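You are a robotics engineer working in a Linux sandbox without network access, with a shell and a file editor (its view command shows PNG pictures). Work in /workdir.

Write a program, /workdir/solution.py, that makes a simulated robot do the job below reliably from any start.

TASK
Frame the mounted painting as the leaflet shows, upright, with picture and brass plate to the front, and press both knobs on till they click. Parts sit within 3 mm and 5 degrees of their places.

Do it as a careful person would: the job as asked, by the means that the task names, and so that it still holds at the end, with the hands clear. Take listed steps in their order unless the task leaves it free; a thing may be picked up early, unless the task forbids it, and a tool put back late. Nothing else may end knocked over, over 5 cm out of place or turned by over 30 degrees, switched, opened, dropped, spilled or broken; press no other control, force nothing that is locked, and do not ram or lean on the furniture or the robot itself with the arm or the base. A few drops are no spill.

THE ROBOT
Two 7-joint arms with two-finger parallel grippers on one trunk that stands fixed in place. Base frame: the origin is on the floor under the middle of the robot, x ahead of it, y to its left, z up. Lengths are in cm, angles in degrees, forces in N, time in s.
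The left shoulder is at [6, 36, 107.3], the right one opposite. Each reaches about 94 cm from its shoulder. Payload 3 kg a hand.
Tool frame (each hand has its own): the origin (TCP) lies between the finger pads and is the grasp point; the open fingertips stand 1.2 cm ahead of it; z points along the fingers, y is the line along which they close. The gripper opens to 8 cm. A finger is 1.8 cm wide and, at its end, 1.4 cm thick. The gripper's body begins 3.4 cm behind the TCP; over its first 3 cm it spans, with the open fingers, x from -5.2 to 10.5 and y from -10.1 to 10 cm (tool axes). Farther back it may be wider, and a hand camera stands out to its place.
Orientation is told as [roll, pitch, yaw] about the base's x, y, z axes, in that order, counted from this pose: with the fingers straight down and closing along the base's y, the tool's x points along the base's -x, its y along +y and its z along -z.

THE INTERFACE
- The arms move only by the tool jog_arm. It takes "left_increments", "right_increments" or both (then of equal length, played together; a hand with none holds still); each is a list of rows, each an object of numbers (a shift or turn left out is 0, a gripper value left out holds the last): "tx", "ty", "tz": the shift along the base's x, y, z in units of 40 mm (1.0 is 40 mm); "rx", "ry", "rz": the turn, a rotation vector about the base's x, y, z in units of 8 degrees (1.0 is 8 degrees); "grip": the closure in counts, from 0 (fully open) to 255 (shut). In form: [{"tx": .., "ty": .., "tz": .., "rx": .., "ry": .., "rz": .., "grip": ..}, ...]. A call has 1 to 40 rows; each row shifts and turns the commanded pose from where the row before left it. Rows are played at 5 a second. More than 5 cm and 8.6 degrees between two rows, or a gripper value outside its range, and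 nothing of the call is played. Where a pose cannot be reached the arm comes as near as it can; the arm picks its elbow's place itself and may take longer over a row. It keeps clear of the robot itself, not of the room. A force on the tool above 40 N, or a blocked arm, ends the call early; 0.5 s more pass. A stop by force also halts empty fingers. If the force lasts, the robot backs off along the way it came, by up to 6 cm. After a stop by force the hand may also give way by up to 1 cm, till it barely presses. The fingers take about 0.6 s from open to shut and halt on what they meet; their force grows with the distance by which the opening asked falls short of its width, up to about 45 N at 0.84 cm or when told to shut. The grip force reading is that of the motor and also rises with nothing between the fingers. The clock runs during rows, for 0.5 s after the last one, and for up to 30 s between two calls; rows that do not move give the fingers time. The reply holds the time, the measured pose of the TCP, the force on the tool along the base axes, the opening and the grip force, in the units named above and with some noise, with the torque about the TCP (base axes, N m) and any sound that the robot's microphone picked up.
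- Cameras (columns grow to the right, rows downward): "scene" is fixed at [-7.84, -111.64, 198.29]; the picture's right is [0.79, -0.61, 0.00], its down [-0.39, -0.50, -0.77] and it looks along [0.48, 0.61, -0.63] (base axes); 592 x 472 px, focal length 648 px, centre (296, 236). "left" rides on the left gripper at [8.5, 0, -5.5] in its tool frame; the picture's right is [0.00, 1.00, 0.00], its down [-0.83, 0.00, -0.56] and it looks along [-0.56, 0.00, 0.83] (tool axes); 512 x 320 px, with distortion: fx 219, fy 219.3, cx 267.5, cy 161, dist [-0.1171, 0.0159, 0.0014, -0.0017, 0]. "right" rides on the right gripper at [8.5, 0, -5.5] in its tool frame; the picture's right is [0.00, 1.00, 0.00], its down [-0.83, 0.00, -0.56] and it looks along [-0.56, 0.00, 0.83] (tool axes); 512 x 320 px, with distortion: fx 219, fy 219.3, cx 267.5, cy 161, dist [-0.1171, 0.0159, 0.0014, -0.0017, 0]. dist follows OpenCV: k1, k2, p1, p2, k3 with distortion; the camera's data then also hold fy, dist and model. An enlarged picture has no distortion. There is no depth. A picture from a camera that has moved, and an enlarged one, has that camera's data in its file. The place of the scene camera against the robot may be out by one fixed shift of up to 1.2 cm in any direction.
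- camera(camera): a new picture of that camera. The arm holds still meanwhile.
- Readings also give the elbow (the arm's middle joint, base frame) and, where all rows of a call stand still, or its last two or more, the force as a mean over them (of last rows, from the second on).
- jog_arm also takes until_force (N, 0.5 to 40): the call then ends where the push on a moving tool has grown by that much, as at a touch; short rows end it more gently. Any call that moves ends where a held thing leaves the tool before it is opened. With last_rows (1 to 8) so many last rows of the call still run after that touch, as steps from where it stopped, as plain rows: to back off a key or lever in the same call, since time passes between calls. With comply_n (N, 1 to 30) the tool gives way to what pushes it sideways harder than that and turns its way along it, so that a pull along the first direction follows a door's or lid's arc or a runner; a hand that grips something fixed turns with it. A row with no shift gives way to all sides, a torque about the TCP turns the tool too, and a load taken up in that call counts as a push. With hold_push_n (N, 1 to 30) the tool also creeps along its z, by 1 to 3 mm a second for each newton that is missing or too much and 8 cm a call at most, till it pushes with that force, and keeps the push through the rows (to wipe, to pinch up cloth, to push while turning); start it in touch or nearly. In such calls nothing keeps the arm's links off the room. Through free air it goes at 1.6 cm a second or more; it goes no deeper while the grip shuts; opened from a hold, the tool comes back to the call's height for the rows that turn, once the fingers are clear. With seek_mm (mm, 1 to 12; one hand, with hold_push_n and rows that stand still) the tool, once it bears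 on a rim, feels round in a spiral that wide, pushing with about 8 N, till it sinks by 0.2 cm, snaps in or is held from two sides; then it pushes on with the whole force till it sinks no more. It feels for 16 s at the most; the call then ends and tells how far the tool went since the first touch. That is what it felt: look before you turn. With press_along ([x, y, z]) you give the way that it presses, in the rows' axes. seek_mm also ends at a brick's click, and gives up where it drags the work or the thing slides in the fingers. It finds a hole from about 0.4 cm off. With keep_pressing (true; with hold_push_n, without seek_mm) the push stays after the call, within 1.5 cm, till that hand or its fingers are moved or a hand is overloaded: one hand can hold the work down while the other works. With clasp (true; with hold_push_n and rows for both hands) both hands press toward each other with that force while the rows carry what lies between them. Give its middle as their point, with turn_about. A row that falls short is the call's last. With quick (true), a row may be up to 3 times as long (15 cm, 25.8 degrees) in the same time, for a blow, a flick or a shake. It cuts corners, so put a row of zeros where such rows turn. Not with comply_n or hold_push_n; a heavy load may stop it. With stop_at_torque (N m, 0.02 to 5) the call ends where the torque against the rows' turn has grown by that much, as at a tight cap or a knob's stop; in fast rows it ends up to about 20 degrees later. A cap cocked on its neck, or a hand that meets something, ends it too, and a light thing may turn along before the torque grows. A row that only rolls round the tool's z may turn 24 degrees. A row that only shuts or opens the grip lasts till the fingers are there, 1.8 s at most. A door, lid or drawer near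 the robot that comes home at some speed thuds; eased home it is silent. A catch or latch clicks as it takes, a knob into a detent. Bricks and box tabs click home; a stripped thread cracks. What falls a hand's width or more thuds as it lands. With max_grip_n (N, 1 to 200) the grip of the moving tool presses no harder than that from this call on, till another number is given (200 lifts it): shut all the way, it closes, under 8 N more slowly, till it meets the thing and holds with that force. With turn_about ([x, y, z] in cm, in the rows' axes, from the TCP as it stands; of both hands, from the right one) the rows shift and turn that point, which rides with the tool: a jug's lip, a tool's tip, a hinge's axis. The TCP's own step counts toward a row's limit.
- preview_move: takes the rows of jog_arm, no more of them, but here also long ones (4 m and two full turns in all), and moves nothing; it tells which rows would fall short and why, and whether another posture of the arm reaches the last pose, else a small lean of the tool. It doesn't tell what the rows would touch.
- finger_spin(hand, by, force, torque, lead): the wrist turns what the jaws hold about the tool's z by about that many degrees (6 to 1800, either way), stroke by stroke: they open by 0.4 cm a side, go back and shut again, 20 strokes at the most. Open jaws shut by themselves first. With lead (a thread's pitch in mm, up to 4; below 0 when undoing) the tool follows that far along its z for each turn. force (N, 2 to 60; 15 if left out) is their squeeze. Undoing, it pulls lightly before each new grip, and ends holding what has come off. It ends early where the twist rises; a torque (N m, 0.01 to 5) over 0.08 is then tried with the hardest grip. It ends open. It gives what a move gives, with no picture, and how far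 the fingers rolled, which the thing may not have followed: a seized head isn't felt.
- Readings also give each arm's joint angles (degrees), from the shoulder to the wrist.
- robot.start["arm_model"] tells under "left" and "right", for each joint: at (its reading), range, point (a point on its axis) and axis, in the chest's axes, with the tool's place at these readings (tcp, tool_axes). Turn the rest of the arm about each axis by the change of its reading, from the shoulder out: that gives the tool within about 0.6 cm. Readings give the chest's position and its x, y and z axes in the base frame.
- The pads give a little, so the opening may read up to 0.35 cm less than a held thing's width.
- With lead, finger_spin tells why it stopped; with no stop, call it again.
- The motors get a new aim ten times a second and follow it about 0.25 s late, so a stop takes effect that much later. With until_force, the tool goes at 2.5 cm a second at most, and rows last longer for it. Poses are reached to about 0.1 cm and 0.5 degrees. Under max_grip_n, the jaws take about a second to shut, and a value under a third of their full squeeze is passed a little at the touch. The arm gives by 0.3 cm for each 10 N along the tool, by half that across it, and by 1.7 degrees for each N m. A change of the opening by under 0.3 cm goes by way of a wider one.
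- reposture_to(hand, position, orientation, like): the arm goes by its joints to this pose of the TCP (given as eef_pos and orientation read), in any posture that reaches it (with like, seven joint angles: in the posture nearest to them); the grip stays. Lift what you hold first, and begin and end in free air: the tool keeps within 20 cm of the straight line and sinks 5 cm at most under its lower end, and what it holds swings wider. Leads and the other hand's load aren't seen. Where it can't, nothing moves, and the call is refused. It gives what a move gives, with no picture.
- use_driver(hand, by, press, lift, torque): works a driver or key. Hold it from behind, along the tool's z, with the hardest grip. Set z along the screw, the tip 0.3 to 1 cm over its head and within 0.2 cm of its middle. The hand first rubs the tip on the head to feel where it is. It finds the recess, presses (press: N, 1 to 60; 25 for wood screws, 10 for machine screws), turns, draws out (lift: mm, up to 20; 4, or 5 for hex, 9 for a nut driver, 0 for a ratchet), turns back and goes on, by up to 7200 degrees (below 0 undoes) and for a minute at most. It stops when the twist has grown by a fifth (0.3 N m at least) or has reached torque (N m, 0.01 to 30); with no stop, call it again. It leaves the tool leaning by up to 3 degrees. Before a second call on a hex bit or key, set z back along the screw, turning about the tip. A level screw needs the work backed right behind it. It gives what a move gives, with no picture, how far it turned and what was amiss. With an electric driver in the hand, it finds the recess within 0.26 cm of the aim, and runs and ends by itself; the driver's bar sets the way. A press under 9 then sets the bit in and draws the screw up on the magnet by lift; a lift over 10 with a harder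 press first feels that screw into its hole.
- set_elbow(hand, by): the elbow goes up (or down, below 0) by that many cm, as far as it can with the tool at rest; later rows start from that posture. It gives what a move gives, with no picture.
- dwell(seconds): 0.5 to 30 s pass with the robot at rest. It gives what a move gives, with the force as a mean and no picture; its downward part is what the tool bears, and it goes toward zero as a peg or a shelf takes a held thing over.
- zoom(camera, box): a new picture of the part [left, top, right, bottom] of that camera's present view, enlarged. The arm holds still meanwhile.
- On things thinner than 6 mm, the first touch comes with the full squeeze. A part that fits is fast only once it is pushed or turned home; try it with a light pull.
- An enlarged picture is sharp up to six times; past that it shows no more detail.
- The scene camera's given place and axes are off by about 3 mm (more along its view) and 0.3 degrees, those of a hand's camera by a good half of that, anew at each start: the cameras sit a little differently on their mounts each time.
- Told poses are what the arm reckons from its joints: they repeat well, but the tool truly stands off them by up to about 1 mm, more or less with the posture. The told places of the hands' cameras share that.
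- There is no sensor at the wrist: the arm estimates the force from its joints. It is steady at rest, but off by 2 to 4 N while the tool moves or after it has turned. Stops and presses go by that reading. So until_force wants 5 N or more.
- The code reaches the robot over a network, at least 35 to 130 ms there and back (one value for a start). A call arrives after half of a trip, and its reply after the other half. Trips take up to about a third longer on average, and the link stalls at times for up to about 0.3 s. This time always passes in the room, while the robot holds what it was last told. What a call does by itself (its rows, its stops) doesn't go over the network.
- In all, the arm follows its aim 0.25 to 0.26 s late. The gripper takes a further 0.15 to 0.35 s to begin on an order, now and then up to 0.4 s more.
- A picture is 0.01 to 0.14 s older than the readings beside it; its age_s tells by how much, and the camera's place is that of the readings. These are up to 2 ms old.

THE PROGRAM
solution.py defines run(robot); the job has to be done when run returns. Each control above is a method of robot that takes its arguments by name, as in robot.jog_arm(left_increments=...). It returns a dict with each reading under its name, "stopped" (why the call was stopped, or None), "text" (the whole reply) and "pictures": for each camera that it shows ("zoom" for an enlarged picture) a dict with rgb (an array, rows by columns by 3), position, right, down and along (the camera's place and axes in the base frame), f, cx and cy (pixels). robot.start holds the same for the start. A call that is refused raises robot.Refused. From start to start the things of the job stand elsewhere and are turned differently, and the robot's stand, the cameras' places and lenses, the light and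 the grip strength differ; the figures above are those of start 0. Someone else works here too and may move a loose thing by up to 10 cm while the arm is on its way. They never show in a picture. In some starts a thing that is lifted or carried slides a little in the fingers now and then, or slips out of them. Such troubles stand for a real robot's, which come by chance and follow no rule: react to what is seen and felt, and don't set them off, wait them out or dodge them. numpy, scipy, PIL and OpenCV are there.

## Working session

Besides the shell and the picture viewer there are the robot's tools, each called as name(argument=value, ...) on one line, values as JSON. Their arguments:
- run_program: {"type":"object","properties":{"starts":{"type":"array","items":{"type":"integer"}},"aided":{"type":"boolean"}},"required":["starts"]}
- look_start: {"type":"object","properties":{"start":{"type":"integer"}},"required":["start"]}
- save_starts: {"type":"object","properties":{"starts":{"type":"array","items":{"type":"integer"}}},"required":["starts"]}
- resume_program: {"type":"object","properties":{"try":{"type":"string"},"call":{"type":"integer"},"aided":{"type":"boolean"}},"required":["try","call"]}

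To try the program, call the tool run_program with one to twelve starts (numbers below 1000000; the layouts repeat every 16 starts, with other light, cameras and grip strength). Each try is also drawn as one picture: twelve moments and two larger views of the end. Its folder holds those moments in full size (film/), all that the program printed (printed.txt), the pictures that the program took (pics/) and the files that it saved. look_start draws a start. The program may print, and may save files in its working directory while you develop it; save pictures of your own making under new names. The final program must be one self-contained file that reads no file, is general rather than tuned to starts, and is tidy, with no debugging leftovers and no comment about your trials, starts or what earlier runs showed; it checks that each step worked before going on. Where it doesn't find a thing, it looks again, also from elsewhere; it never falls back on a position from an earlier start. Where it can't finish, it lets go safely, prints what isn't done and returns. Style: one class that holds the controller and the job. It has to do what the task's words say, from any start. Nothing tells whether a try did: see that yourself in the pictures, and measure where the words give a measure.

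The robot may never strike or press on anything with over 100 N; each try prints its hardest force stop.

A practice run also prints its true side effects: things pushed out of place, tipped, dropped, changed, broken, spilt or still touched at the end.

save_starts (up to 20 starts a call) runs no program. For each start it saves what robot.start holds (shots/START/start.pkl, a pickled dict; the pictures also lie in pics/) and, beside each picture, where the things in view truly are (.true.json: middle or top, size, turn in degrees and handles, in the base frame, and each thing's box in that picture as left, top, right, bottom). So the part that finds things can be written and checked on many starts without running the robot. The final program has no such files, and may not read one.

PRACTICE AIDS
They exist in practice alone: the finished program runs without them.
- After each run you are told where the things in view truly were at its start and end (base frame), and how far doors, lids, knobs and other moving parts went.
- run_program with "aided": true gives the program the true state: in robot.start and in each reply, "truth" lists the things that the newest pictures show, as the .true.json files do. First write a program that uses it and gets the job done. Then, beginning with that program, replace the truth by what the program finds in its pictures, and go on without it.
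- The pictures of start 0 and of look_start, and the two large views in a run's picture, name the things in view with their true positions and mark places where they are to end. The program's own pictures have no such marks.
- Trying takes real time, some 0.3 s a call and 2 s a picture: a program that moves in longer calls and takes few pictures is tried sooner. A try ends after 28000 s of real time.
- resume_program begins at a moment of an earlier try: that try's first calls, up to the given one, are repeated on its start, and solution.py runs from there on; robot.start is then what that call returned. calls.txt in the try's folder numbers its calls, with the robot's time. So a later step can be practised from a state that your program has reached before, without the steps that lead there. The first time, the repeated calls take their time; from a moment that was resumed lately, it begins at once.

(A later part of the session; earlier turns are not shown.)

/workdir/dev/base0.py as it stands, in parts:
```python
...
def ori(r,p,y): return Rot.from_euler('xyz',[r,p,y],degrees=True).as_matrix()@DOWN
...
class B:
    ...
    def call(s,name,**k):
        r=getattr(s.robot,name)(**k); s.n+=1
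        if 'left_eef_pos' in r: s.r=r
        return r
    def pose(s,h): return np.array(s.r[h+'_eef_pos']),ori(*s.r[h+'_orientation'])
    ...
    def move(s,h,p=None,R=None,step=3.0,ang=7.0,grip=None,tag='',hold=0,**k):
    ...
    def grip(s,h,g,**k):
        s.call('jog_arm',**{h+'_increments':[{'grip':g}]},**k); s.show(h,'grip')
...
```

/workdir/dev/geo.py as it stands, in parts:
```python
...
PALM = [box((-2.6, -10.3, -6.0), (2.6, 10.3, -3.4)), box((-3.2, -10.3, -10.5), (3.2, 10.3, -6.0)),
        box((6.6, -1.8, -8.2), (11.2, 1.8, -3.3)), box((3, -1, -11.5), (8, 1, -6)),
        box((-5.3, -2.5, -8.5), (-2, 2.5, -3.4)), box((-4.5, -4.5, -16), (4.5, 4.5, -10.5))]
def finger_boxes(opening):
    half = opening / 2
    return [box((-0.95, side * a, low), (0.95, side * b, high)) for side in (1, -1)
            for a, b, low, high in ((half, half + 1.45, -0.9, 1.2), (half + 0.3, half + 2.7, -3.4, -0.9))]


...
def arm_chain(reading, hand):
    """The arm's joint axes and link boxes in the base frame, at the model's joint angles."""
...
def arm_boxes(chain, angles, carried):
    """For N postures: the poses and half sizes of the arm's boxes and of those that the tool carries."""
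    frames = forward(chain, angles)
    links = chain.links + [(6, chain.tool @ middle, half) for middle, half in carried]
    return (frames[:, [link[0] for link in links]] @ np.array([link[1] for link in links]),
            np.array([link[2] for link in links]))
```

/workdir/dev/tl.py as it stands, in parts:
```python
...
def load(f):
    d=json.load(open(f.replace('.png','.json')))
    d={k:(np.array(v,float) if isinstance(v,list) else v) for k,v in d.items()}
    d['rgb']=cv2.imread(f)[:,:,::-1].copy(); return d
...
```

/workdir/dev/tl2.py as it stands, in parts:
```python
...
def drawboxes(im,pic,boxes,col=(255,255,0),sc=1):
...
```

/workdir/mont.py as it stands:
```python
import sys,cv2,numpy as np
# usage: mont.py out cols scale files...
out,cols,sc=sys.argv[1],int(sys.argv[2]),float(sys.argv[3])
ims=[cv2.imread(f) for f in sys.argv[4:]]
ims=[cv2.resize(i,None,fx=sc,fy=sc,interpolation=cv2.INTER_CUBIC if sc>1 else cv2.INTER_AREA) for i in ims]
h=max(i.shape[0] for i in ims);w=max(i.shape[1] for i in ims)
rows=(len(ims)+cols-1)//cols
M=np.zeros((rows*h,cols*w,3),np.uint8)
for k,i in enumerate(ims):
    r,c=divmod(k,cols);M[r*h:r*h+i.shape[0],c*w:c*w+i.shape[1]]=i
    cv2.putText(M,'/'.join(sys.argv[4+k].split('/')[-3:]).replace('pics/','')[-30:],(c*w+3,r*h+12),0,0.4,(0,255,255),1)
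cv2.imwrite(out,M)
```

View /tmp/m.png

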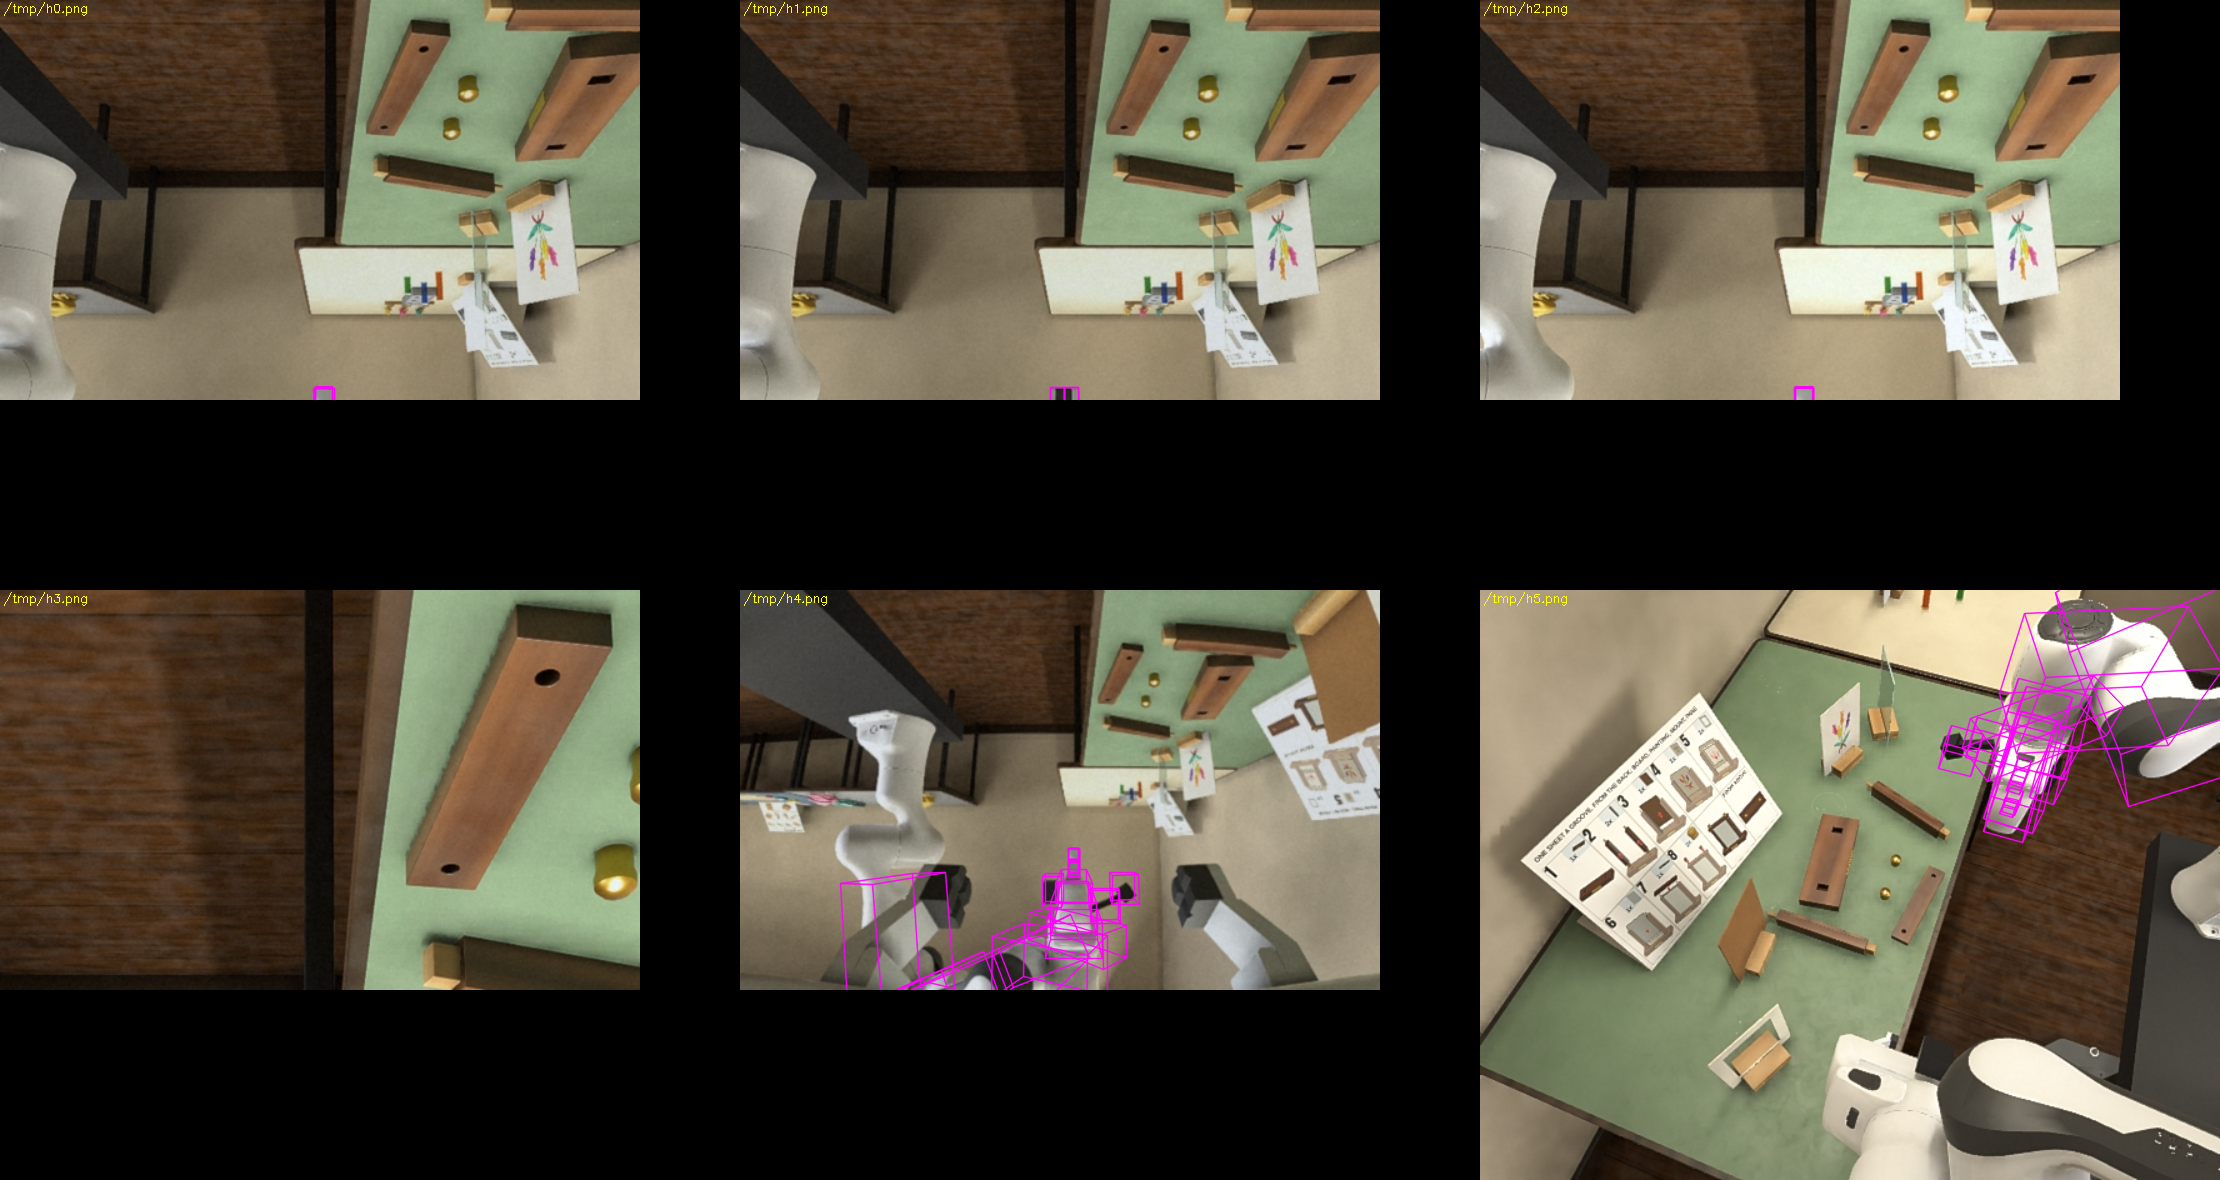

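```bash
cd /workdir/dev; cat > e3.py <<'E'
def run(robot):
    s=B(robot); h='right'
    s.move('left',[50,35,120],ori(0,0,-90))
    s.move(h,[52,-18,108],ori(0,0,0))
    s.move('left',[46,22,118],ori(0,-62,-90))
    out=[]
    def snap(box=[170,90,370,215]):
        r=s.call('zoom',camera='left',box=box); out.append((r['pictures']['zoom'],{k:v for k,v in s.r.items() if k!='pictures'}))
    snap([110,40,400,220]); s.grip(h,255)
    s.move(h,[52,-10,112],ori(0,0,90)); snap([110,40,400,220])
    snap([235,110,335,172])
    s.move(h,[52,-10,112],ori(0,0,45)); snap([110,40,400,220])
    s.move(h,[52,-10,112],ori(0,0,0)); snap()
    s.move(h,[52,-5,118],ori(70,0,0)); snap([110,40,400,220])
    pickle.dump(out,open('hand.pkl','wb'))
E
cat base0.py e3.py > ../solution.py
```

```text
(no output)
```

run_program(starts=[5], aided=true)

```text
start 5: the program ran to its end; ended at 19 s after 14 calls; force stops 0; side effects: none; picture: runs/007_start5/film.png
truly, at the start (base frame, cm): frame plinth middle [80.0, -16.2, 76.2], turned -81.0 degrees; grooved post middle [75.9, -0.7, 76.6], turned -90.0 degrees; grooved post middle [69.5, -34.0, 76.6], turned -110.0 degrees; clear pane middle [82.1, -56.3, 84.5], turned -61.0 degrees; window mount middle [76.6, 24.7, 84.5], turned -116.0 degrees; mounted painting middle [87.6, -42.7, 84.5], turned -108.0 degrees; backing board middle [86.5, 7.3, 84.5], turned -88.0 degrees; top rail middle [60.2, -13.2, 75.7], turned -98.0 degrees; brass knob middle [67.1, -13.0, 76.1], turned -73.0 degrees; brass knob middle [67.5, -21.1, 76.1], turned -71.0 degrees; slotted block middle [76.4, 24.8, 76.3], turned -116.0 degrees; slotted block middle [87.5, -42.7, 76.3], turned -108.0 degrees; slotted block middle [86.3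, 7.3, 76.3], turned -88.0 degrees; slotted block middle [82.2, -56.2, 76.3], turned -61.0 degrees
truly, at the end (base frame, cm): frame plinth middle [80.0, -16.2, 76.2], turned -81.0 degrees; grooved post middle [75.9, -0.7, 76.6], turned -90.0 degrees; grooved post middle [69.5, -34.0, 76.6], turned -110.0 degrees; clear pane middle [82.1, -56.3, 84.5], turned -61.0 degrees; window mount middle [76.6, 24.7, 84.5], turned -116.0 degrees; mounted painting middle [87.6, -42.7, 84.5], turned -108.0 degrees; backing board middle [86.5, 7.3, 84.5], turned -88.0 degrees; top rail middle [60.2, -13.2, 75.7], turned -98.0 degrees; brass knob middle [67.1, -13.0, 76.1], turned -73.0 degrees; brass knob middle [67.5, -21.1, 76.1], turned -71.0 degrees
1 move left 3.2 [50.0, 34.97, 120.09] [0.1, -0.1, -90.2] F [2.3, 2.3, 2.3] T [-0.31, 0.13, -0.16] w 8.02 0.0 q [7, -22, -5, 122, -2, 79, -87]  
2 move right 5.1 [51.94, -18.02, 108.02] [-0.1, 0.0, -0.1] F [0.7, -3.0, 1.3] T [0.27, 0.02, 0.04] w 8.02 0.1 q [8, -10, 13, 128, 2, 62, 20]  
3 move left 7.5 [45.92, 22.07, 118.0] [0.6, -62.0, -90.2] F [3.9, 6.1, 2.2] T [0.29, 0.04, -0.46] w 8.02 0.2 q [20, -28, -20, 142, 56, 73, -110]  
5 grip right 9.1 [51.97, -18.0, 108.0] [0.0, 0.0, 0.0] F [1.3, -2.6, 0.7] T [0.21, 0.12, 0.03] w 0.0 22.1 q [8, -10, 13, 128, 2, 62, 20]  
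6 move right 12.2 [51.91, -9.89, 112.0] [0.0, 0.0, 90.2] F [2.5, -4.8, -6.0] T [0.49, 0.29, -0.12] w 0.0 21.8 q [17, -5, 12, 117, 1, 68, -62]  
9 move right 14.2 [52.01, -10.02, 112.04] [0.0, 0.0, 44.4] F [0.3, -2.9, -2.0] T [0.28, 0.1, -0.03] w 0.0 21.6 q [15, -5, 14, 117, 1, 68, -16]  
11 move right 16.2 [52.03, -10.07, 111.95] [-0.1, -0.1, 0.0] F [-1.3, -1.9, -0.5] T [0.1, -0.02, 0.01] w 0.0 21.7 q [13, -5, 16, 118, 1, 68, 28]  
13 move right 19.0 [52.09, -5.07, 118.06] [70.2, -0.5, 0.1] F [-0.4, -1.0, -0.7] T [0.04, 0.12, -0.17] w 0.0 21.9 q [18, -10, 1, 129, 80, 65, -24]
```

```bash
cd /workdir/dev; cat > ov.py <<'E'
from geo import *; from tl2 import *
import glob
out=pickle.load(open(glob.glob('../runs/007_start5/**/hand.pkl',recursive=True)[0],'rb'))
st=pickle.load(open('../shots/5/start.pkl','rb'))
ch=arm_chain(st,'right'); ims=[]
for k,(pic,r) in enumerate(out):
    q=r['right_joint angles']
    P,H=arm_boxes(ch,q,PALM+finger_boxes(r['right_grip_width']))
    im=cv2.resize(pic['rgb'][::,:,::-1],None,fx=1.25,fy=1.25); drawboxes(im,pic,zip(P[0],H),(255,0,255),1.25); cv2.imwrite(f'/tmp/h{k}.png',im[::-1,::-1])
E
python3 ov.py; python3 ../mont.py /tmp/m.png 3 1 /tmp/h[0-5].png
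```

```text
(no output)
```

View /tmp/m.png

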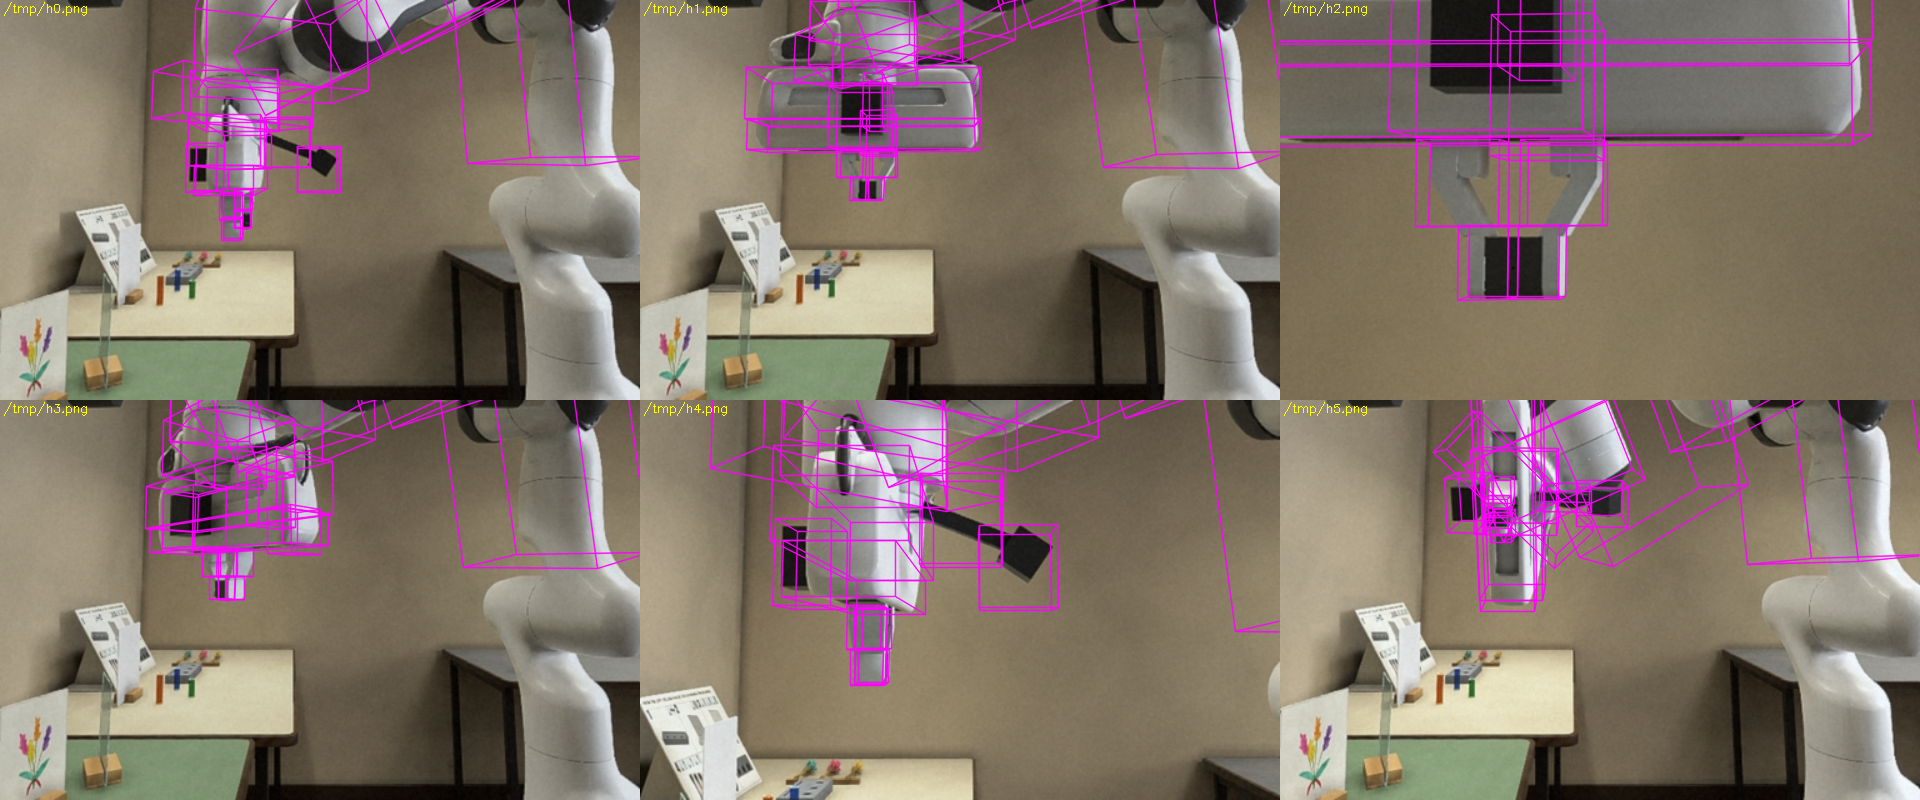

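```bash
cd /workdir/dev; cat > e4.py <<'E'
def run(robot):
    s=B(robot); h='right'
    s.move('left',[50,35,120],ori(0,0,-90))
    s.call('reposture_to',hand=h,position=[62,-10,114],orientation=[0,0,90])
    cp=np.array([62.,-10,114]); cR=ori(0,0,90)
    def rep(tag):
        p,R=s.pose(h); v=Rot.from_matrix(R@cR.T).as_rotvec(degrees=True)
        tip=p+17*R[:,2]-(cp+17*cR[:,2])
        print(tag,'dp',np.round(p-cp,2),'dr',np.round(v,2),'tip',np.round(tip,2),'F',s.r[h+'_force'],s.r['time'])
    def go(d,v=(0,0,0),n=1,hold=0,**k):
        nonlocal cp,cR
        row=dict(zip(('tx','ty','tz','rx','ry','rz'),map(float,np.r_[np.array(d)/4,np.array(v)/8]/n)))
        s.call('jog_arm',right_increments=[row]*n+[{}]*hold,**k); cp=cp+d; cR=Rot.from_rotvec(v,degrees=True).as_matrix()@cR
        rep(f'{d} {v} n{n} h{hold}')
    rep('rep')
    go([0,0,0]);go([0,0,0],n=5); s.call('dwell',seconds=2); rep('dwell')
    for i in range(4): go([0.05,0,0])
    for i in range(4): go([0,-0.05,0])
    for i in range(3): go([0,0.1,0],hold=3)
    for i in range(3): go([0,0,0],[0.2,0,0],hold=3)
    for i in range(3): go([0,0,0],[0,0.2,0],hold=3)
    for i in range(5): go([0,0,-0.2],n=2)
    go([0,0,1],n=2);go([0,0,0],n=5)
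    go([0,0,-1],n=10,until_force=6);go([0,0,0],n=5)
    for i in range(4): go([0,0,-4],n=10,until_force=6)
    go([0,0,16],n=6);go([0,0,0],n=3);go([0,0,0],n=3);go([0,0,0],n=3)
    go([5,0,0],n=2,hold=3);go([0,5,0],n=2,hold=3);go([-5,-5,0],n=3,hold=6)
E
cat base0.py e4.py > ../solution.py
```

```text
(no output)
```

run_program(starts=[5], aided=true)

```text
start 5: the program ran to its end; ended at 61 s after 42 calls; force stops 0; side effects: none; picture: runs/008_start5/film.png
truly, at the start (base frame, cm): frame plinth middle [80.0, -16.2, 76.2], turned -81.0 degrees; grooved post middle [75.9, -0.7, 76.6], turned -90.0 degrees; grooved post middle [69.5, -34.0, 76.6], turned -110.0 degrees; clear pane middle [82.1, -56.3, 84.5], turned -61.0 degrees; window mount middle [76.6, 24.7, 84.5], turned -116.0 degrees; mounted painting middle [87.6, -42.7, 84.5], turned -108.0 degrees; backing board middle [86.5, 7.3, 84.5], turned -88.0 degrees; top rail middle [60.2, -13.2, 75.7], turned -98.0 degrees; brass knob middle [67.1, -13.0, 76.1], turned -73.0 degrees; brass knob middle [67.5, -21.1, 76.1], turned -71.0 degrees; slotted block middle [76.4, 24.8, 76.3], turned -116.0 degrees; slotted block middle [87.5, -42.7, 76.3], turned -108.0 degrees; slotted block middle [86.3, 7.3, 76.3], turned -88.0 degrees; slotted block middle [82.2, -56.2, 76.3], turned -61.0 degrees
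truly, at the end (base frame, cm): frame plinth middle [80.0, -16.2, 76.2], turned -81.0 degrees; grooved post middle [75.9, -0.7, 76.6], turned -90.0 degrees; grooved post middle [69.5, -34.0, 76.6], turned -110.0 degrees; clear pane middle [82.1, -56.3, 84.5], turned -61.0 degrees; window mount middle [76.6, 24.7, 84.5], turned -116.0 degrees; mounted painting middle [87.6, -42.7, 84.5], turned -108.0 degrees; backing board middle [86.5, 7.3, 84.5], turned -88.0 degrees; top rail middle [60.2, -13.2, 75.7], turned -98.0 degrees; brass knob middle [67.1, -13.0, 76.1], turned -73.0 degrees; brass knob middle [67.5, -21.1, 76.1], turned -71.0 degrees
n1 h3 dp [-0.01  0.    0.01] dr [-0.2  -0.1   0.01] tip [ 0.02 -0.06  0.01] F [1.0, -5.2, -2.5] 28.5
[0, 0, -0.2] (0, 0, 0) n2 h0 dp [-0.02  0.    0.  ] dr [-0.2  -0.1   0.01] tip [ 0.01 -0.06 -0.  ] F [1.1, -4.7, -3.5] 29.4
[0, 0, -0.2] (0, 0, 0) n2 h0 dp [ 0.    0.   -0.01] dr [-0.2  -0.1   0.01] tip [ 0.03 -0.06 -0.01] F [1.6, -5.7, -2.6] 30.4
[0, 0, -0.2] (0, 0, 0) n2 h0 dp [-0.01 -0.02  0.01] dr [-0.2  -0.1   0.01] tip [ 0.02 -0.08  0.01] F [1.4, -5.3, -3.8] 31.3
[0, 0, -0.2] (0, 0, 0) n2 h0 dp [-0.01 -0.01  0.02] dr [-0.2  -0.1   0.01] tip [ 0.02 -0.07  0.02] F [1.0, -3.8, -3.7] 32.2
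[0, 0, -0.2] (0, 0, 0) n2 h0 dp [0.   0.01 0.02] dr [-0.2  -0.1   0.01] tip [ 0.03 -0.05  0.02] F [0.4, -4.4, -3.3] 33.2
[0, 0, 1] (0, 0, 0) n2 h0 dp [-0.01 -0.01  0.02] dr [-0.2 -0.2  0. ] tip [ 0.05 -0.07  0.02] F [3.0, -5.2, -5.1] 34.2
[0, 0, 0] (0, 0, 0) n5 h0 dp [-0.01 -0.02  0.  ] dr [-0.2  -0.1   0.01] tip [ 0.02 -0.08 -0.  ] F [2.1, -5.0, -4.7] 35.7
[0, 0, -1] (0, 0, 0) n10 h0 dp [ 0.   -0.02 -0.02] dr [-0.2  -0.1   0.01] tip [ 0.03 -0.08 -0.02] F [-0.5, 1.9, 1.6] 38.3
[0, 0, 0] (0, 0, 0) n5 h0 dp [ 0.   -0.02 -0.01] dr [-0.2  -0.1   0.01] tip [ 0.03 -0.08 -0.01] F [-0.5, 2.1, 1.6] 39.8
[0, 0, -4] (0, 0, 0) n10 h0 dp [-0.04  0.01 -0.03] dr [-0.2  -0.1   0.01] tip [-0.01 -0.05 -0.03] F [0.9, -1.2, -2.1] 42.4
[0, 0, -4] (0, 0, 0) n10 h0 dp [-0.01  0.01 -0.01] dr [-0.2  -0.1   0.01] tip [ 0.02 -0.05 -0.01] F [-0.6, 0.3, 1.6] 44.9
[0, 0, -4] (0, 0, 0) n10 h0 dp [-0.01  0.04 -0.01] dr [-0.2  -0.1   0.01] tip [ 0.02 -0.02 -0.01] F [-0.1, -0.5, -2.0] 47.5
[0, 0, -4] (0, 0, 0) n10 h0 dp [ 0.    0.02 -0.01] dr [-0.2  -0.1   0.01] tip [ 0.03 -0.04 -0.01] F [-1.4, 0.4, 1.1] 50.0
[0, 0, 16] (0, 0, 0) n6 h0 dp [0.01 0.01 0.03] dr [-0.1  -0.1   0.01] tip [ 0.04 -0.02  0.03] F [-0.7, 0.8, 1.5] 51.8
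[0, 0, 0] (0, 0, 0) n3 h0 dp [0. 0. 0.] dr [-0.2  -0.1   0.01] tip [ 0.03 -0.06 -0.  ] F [0.0, 0.6, 1.3] 52.9
[0, 0, 0] (0, 0, 0) n3 h0 dp [0. 0. 0.] dr [-0.2  -0.1   0.01] tip [ 0.03 -0.06 -0.  ] F [0.3, 0.5, 1.4] 54.1
[0, 0, 0] (0, 0, 0) n3 h0 dp [0. 0. 0.] dr [-0.2  -0.1   0.01] tip [ 0.03 -0.06 -0.  ] F [0.4, 0.3, 1.0] 55.2
[5, 0, 0] (0, 0, 0) n2 h3 dp [-0.06 -0.04 -0.01] dr [-0.2  -0.1   0.01] tip [-0.03 -0.1  -0.01] F [0.0, -0.8, 1.4] 56.8
[0, 5, 0] (0, 0, 0) n2 h3 dp [-0.01 -0.01 -0.01] dr [-0.2  -0.1   0.01] tip [ 0.02 -0.07 -0.01] F [0.2, -1.0, 1.4] 58.3
[-5, -5, 0] (0, 0, 0) n3 h6 dp [ 0.01 -0.04  0.02] dr [-0.2  -0.1   0.01] tip [ 0.04 -0.1   0.02] F [-0.3, 0.5, 2.2] 60.7
```

```bash
cd /workdir; head -23 runs/008_start5/printed.txt | cut -c1-130
```

```text
1 move left 3.1 [50.04, 35.01, 120.01] [0.1, -0.3, -90.2] F [2.4, 2.5, 2.0] T [-0.29, 0.13, -0.12] w 8.02 0.0 q [7, -22, -5, 122, 
rep dp [0.04 0.06 0.01] dr [ 0.1 -0.1  0.2] tip [0.07 0.09 0.01] F [2.1, -3.8, -4.0] 5.3
[0, 0, 0] (0, 0, 0) n1 h0 dp [0.03 0.01 0.04] dr [ 0.1 -0.2 -0. ] tip [0.09 0.04 0.04] F [2.0, -3.5, -4.0] 6.1
[0, 0, 0] (0, 0, 0) n5 h0 dp [0.03 0.01 0.04] dr [ 0.1 -0.2 -0. ] tip [0.09 0.04 0.04] F [1.8, -3.9, -4.0] 7.6
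dwell dp [0.03 0.01 0.04] dr [ 0.1 -0.2 -0. ] tip [0.09 0.04 0.04] F [2.0, -3.9, -4.1] 10.2
[0.05, 0, 0] (0, 0, 0) n1 h0 dp [-0.02  0.01  0.04] dr [ 0.1 -0.2 -0. ] tip [0.04 0.04 0.04] F [2.0, -3.8, -4.1] 10.9
[0.05, 0, 0] (0, 0, 0) n1 h0 dp [-0.07  0.01  0.04] dr [ 0.1 -0.2 -0. ] tip [-0.01  0.04  0.04] F [1.9, -3.7, -4.0] 11.7
[0.05, 0, 0] (0, 0, 0) n1 h0 dp [-0.03 -0.04 -0.01] dr [ 0.1 -0.2 -0. ] tip [ 0.03 -0.01 -0.01] F [3.2, -3.7, -5.3] 12.6
[0.05, 0, 0] (0, 0, 0) n1 h0 dp [ 0.05 -0.01  0.01] dr [ 0.2 -0.2 -0. ] tip [0.11 0.05 0.01] F [3.8, -4.5, -4.3] 13.3
[0, -0.05, 0] (0, 0, 0) n1 h0 dp [ 0.06  0.05 -0.01] dr [ 0.1 -0.2 -0. ] tip [ 0.12  0.08 -0.01] F [3.6, -4.5, -4.6] 14.1
[0, -0.05, 0] (0, 0, 0) n1 h0 dp [-0.02 -0.06  0.01] dr [ 0.2 -0.2 -0. ] tip [ 0.04 -0.    0.01] F [2.5, -4.1, -4.2] 14.8
[0, -0.05, 0] (0, 0, 0) n1 h0 dp [-0.02  0.    0.  ] dr [ 0.1 -0.2 -0. ] tip [0.04 0.03 0.  ] F [1.9, -4.3, -3.6] 15.6
[0, -0.05, 0] (0, 0, 0) n1 h0 dp [ 0.03 -0.04 -0.03] dr [ 0.1 -0.2 -0. ] tip [ 0.09 -0.01 -0.03] F [1.3, -4.3, -4.7] 16.3
[0, 0.1, 0] (0, 0, 0) n1 h3 dp [-0.02 -0.04  0.  ] dr [ 0.1 -0.2 -0. ] tip [ 0.04 -0.01  0.  ] F [0.8, -3.7, -4.7] 17.7
[0, 0.1, 0] (0, 0, 0) n1 h3 dp [-0.01  0.02  0.  ] dr [ 0.1 -0.2 -0. ] tip [0.05 0.05 0.  ] F [1.6, -3.9, -4.5] 19.0
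[0, 0.1, 0] (0, 0, 0) n1 h3 dp [-0.06  0.01 -0.01] dr [ 0.1 -0.2 -0. ] tip [-0.    0.04 -0.01] F [2.2, -3.7, -4.0] 20.4
[0, 0, 0] [0.2, 0, 0] n1 h3 dp [-0.06  0.01 -0.01] dr [-0.1 -0.2 -0. ] tip [-0.   -0.02 -0.01] F [2.4, -3.9, -3.3] 21.7
[0, 0, 0] [0.2, 0, 0] n1 h3 dp [-0.06  0.01 -0.01] dr [-0.3 -0.2 -0. ] tip [-0.   -0.08 -0.01] F [2.5, -3.6, -3.2] 23.1
[0, 0, 0] [0.2, 0, 0] n1 h3 dp [-0.06  0.    0.  ] dr [-0. -0.  0.] tip [-0.06  0.    0.  ] F [0.6, -4.5, -2.7] 24.4
[0, 0, 0] [0, 0.2, 0] n1 h3 dp [-0.05 -0.01 -0.01] dr [ 0.  -0.2  0. ] tip [ 0.01 -0.01 -0.01] F [1.0, -4.5, -2.8] 25.8
[0, 0, 0] [0, 0.2, 0] n1 h3 dp [-0.01  0.01  0.01] dr [-0.2   0.1   0.01] tip [-0.04 -0.05  0.01] F [0.7, -5.2, -2.5] 27.1
[0, 0, 0] [0, 0.2, 0] n1 h3 dp [-0.01  0.    0.01] dr [-0.2  -0.1   0.01] tip [ 0.02 -0.06  0.01] F [1.0, -5.2, -2.5] 28.5
[0, 0, -0.2] (0, 0, 0) n2 h0 dp [-0.02  0.    0.  ] dr [-0.2  -0.1   0.01] tip [ 0.01 -0.06 -0.  ] F [1.1, -4.7, -3.5] 29.4
```

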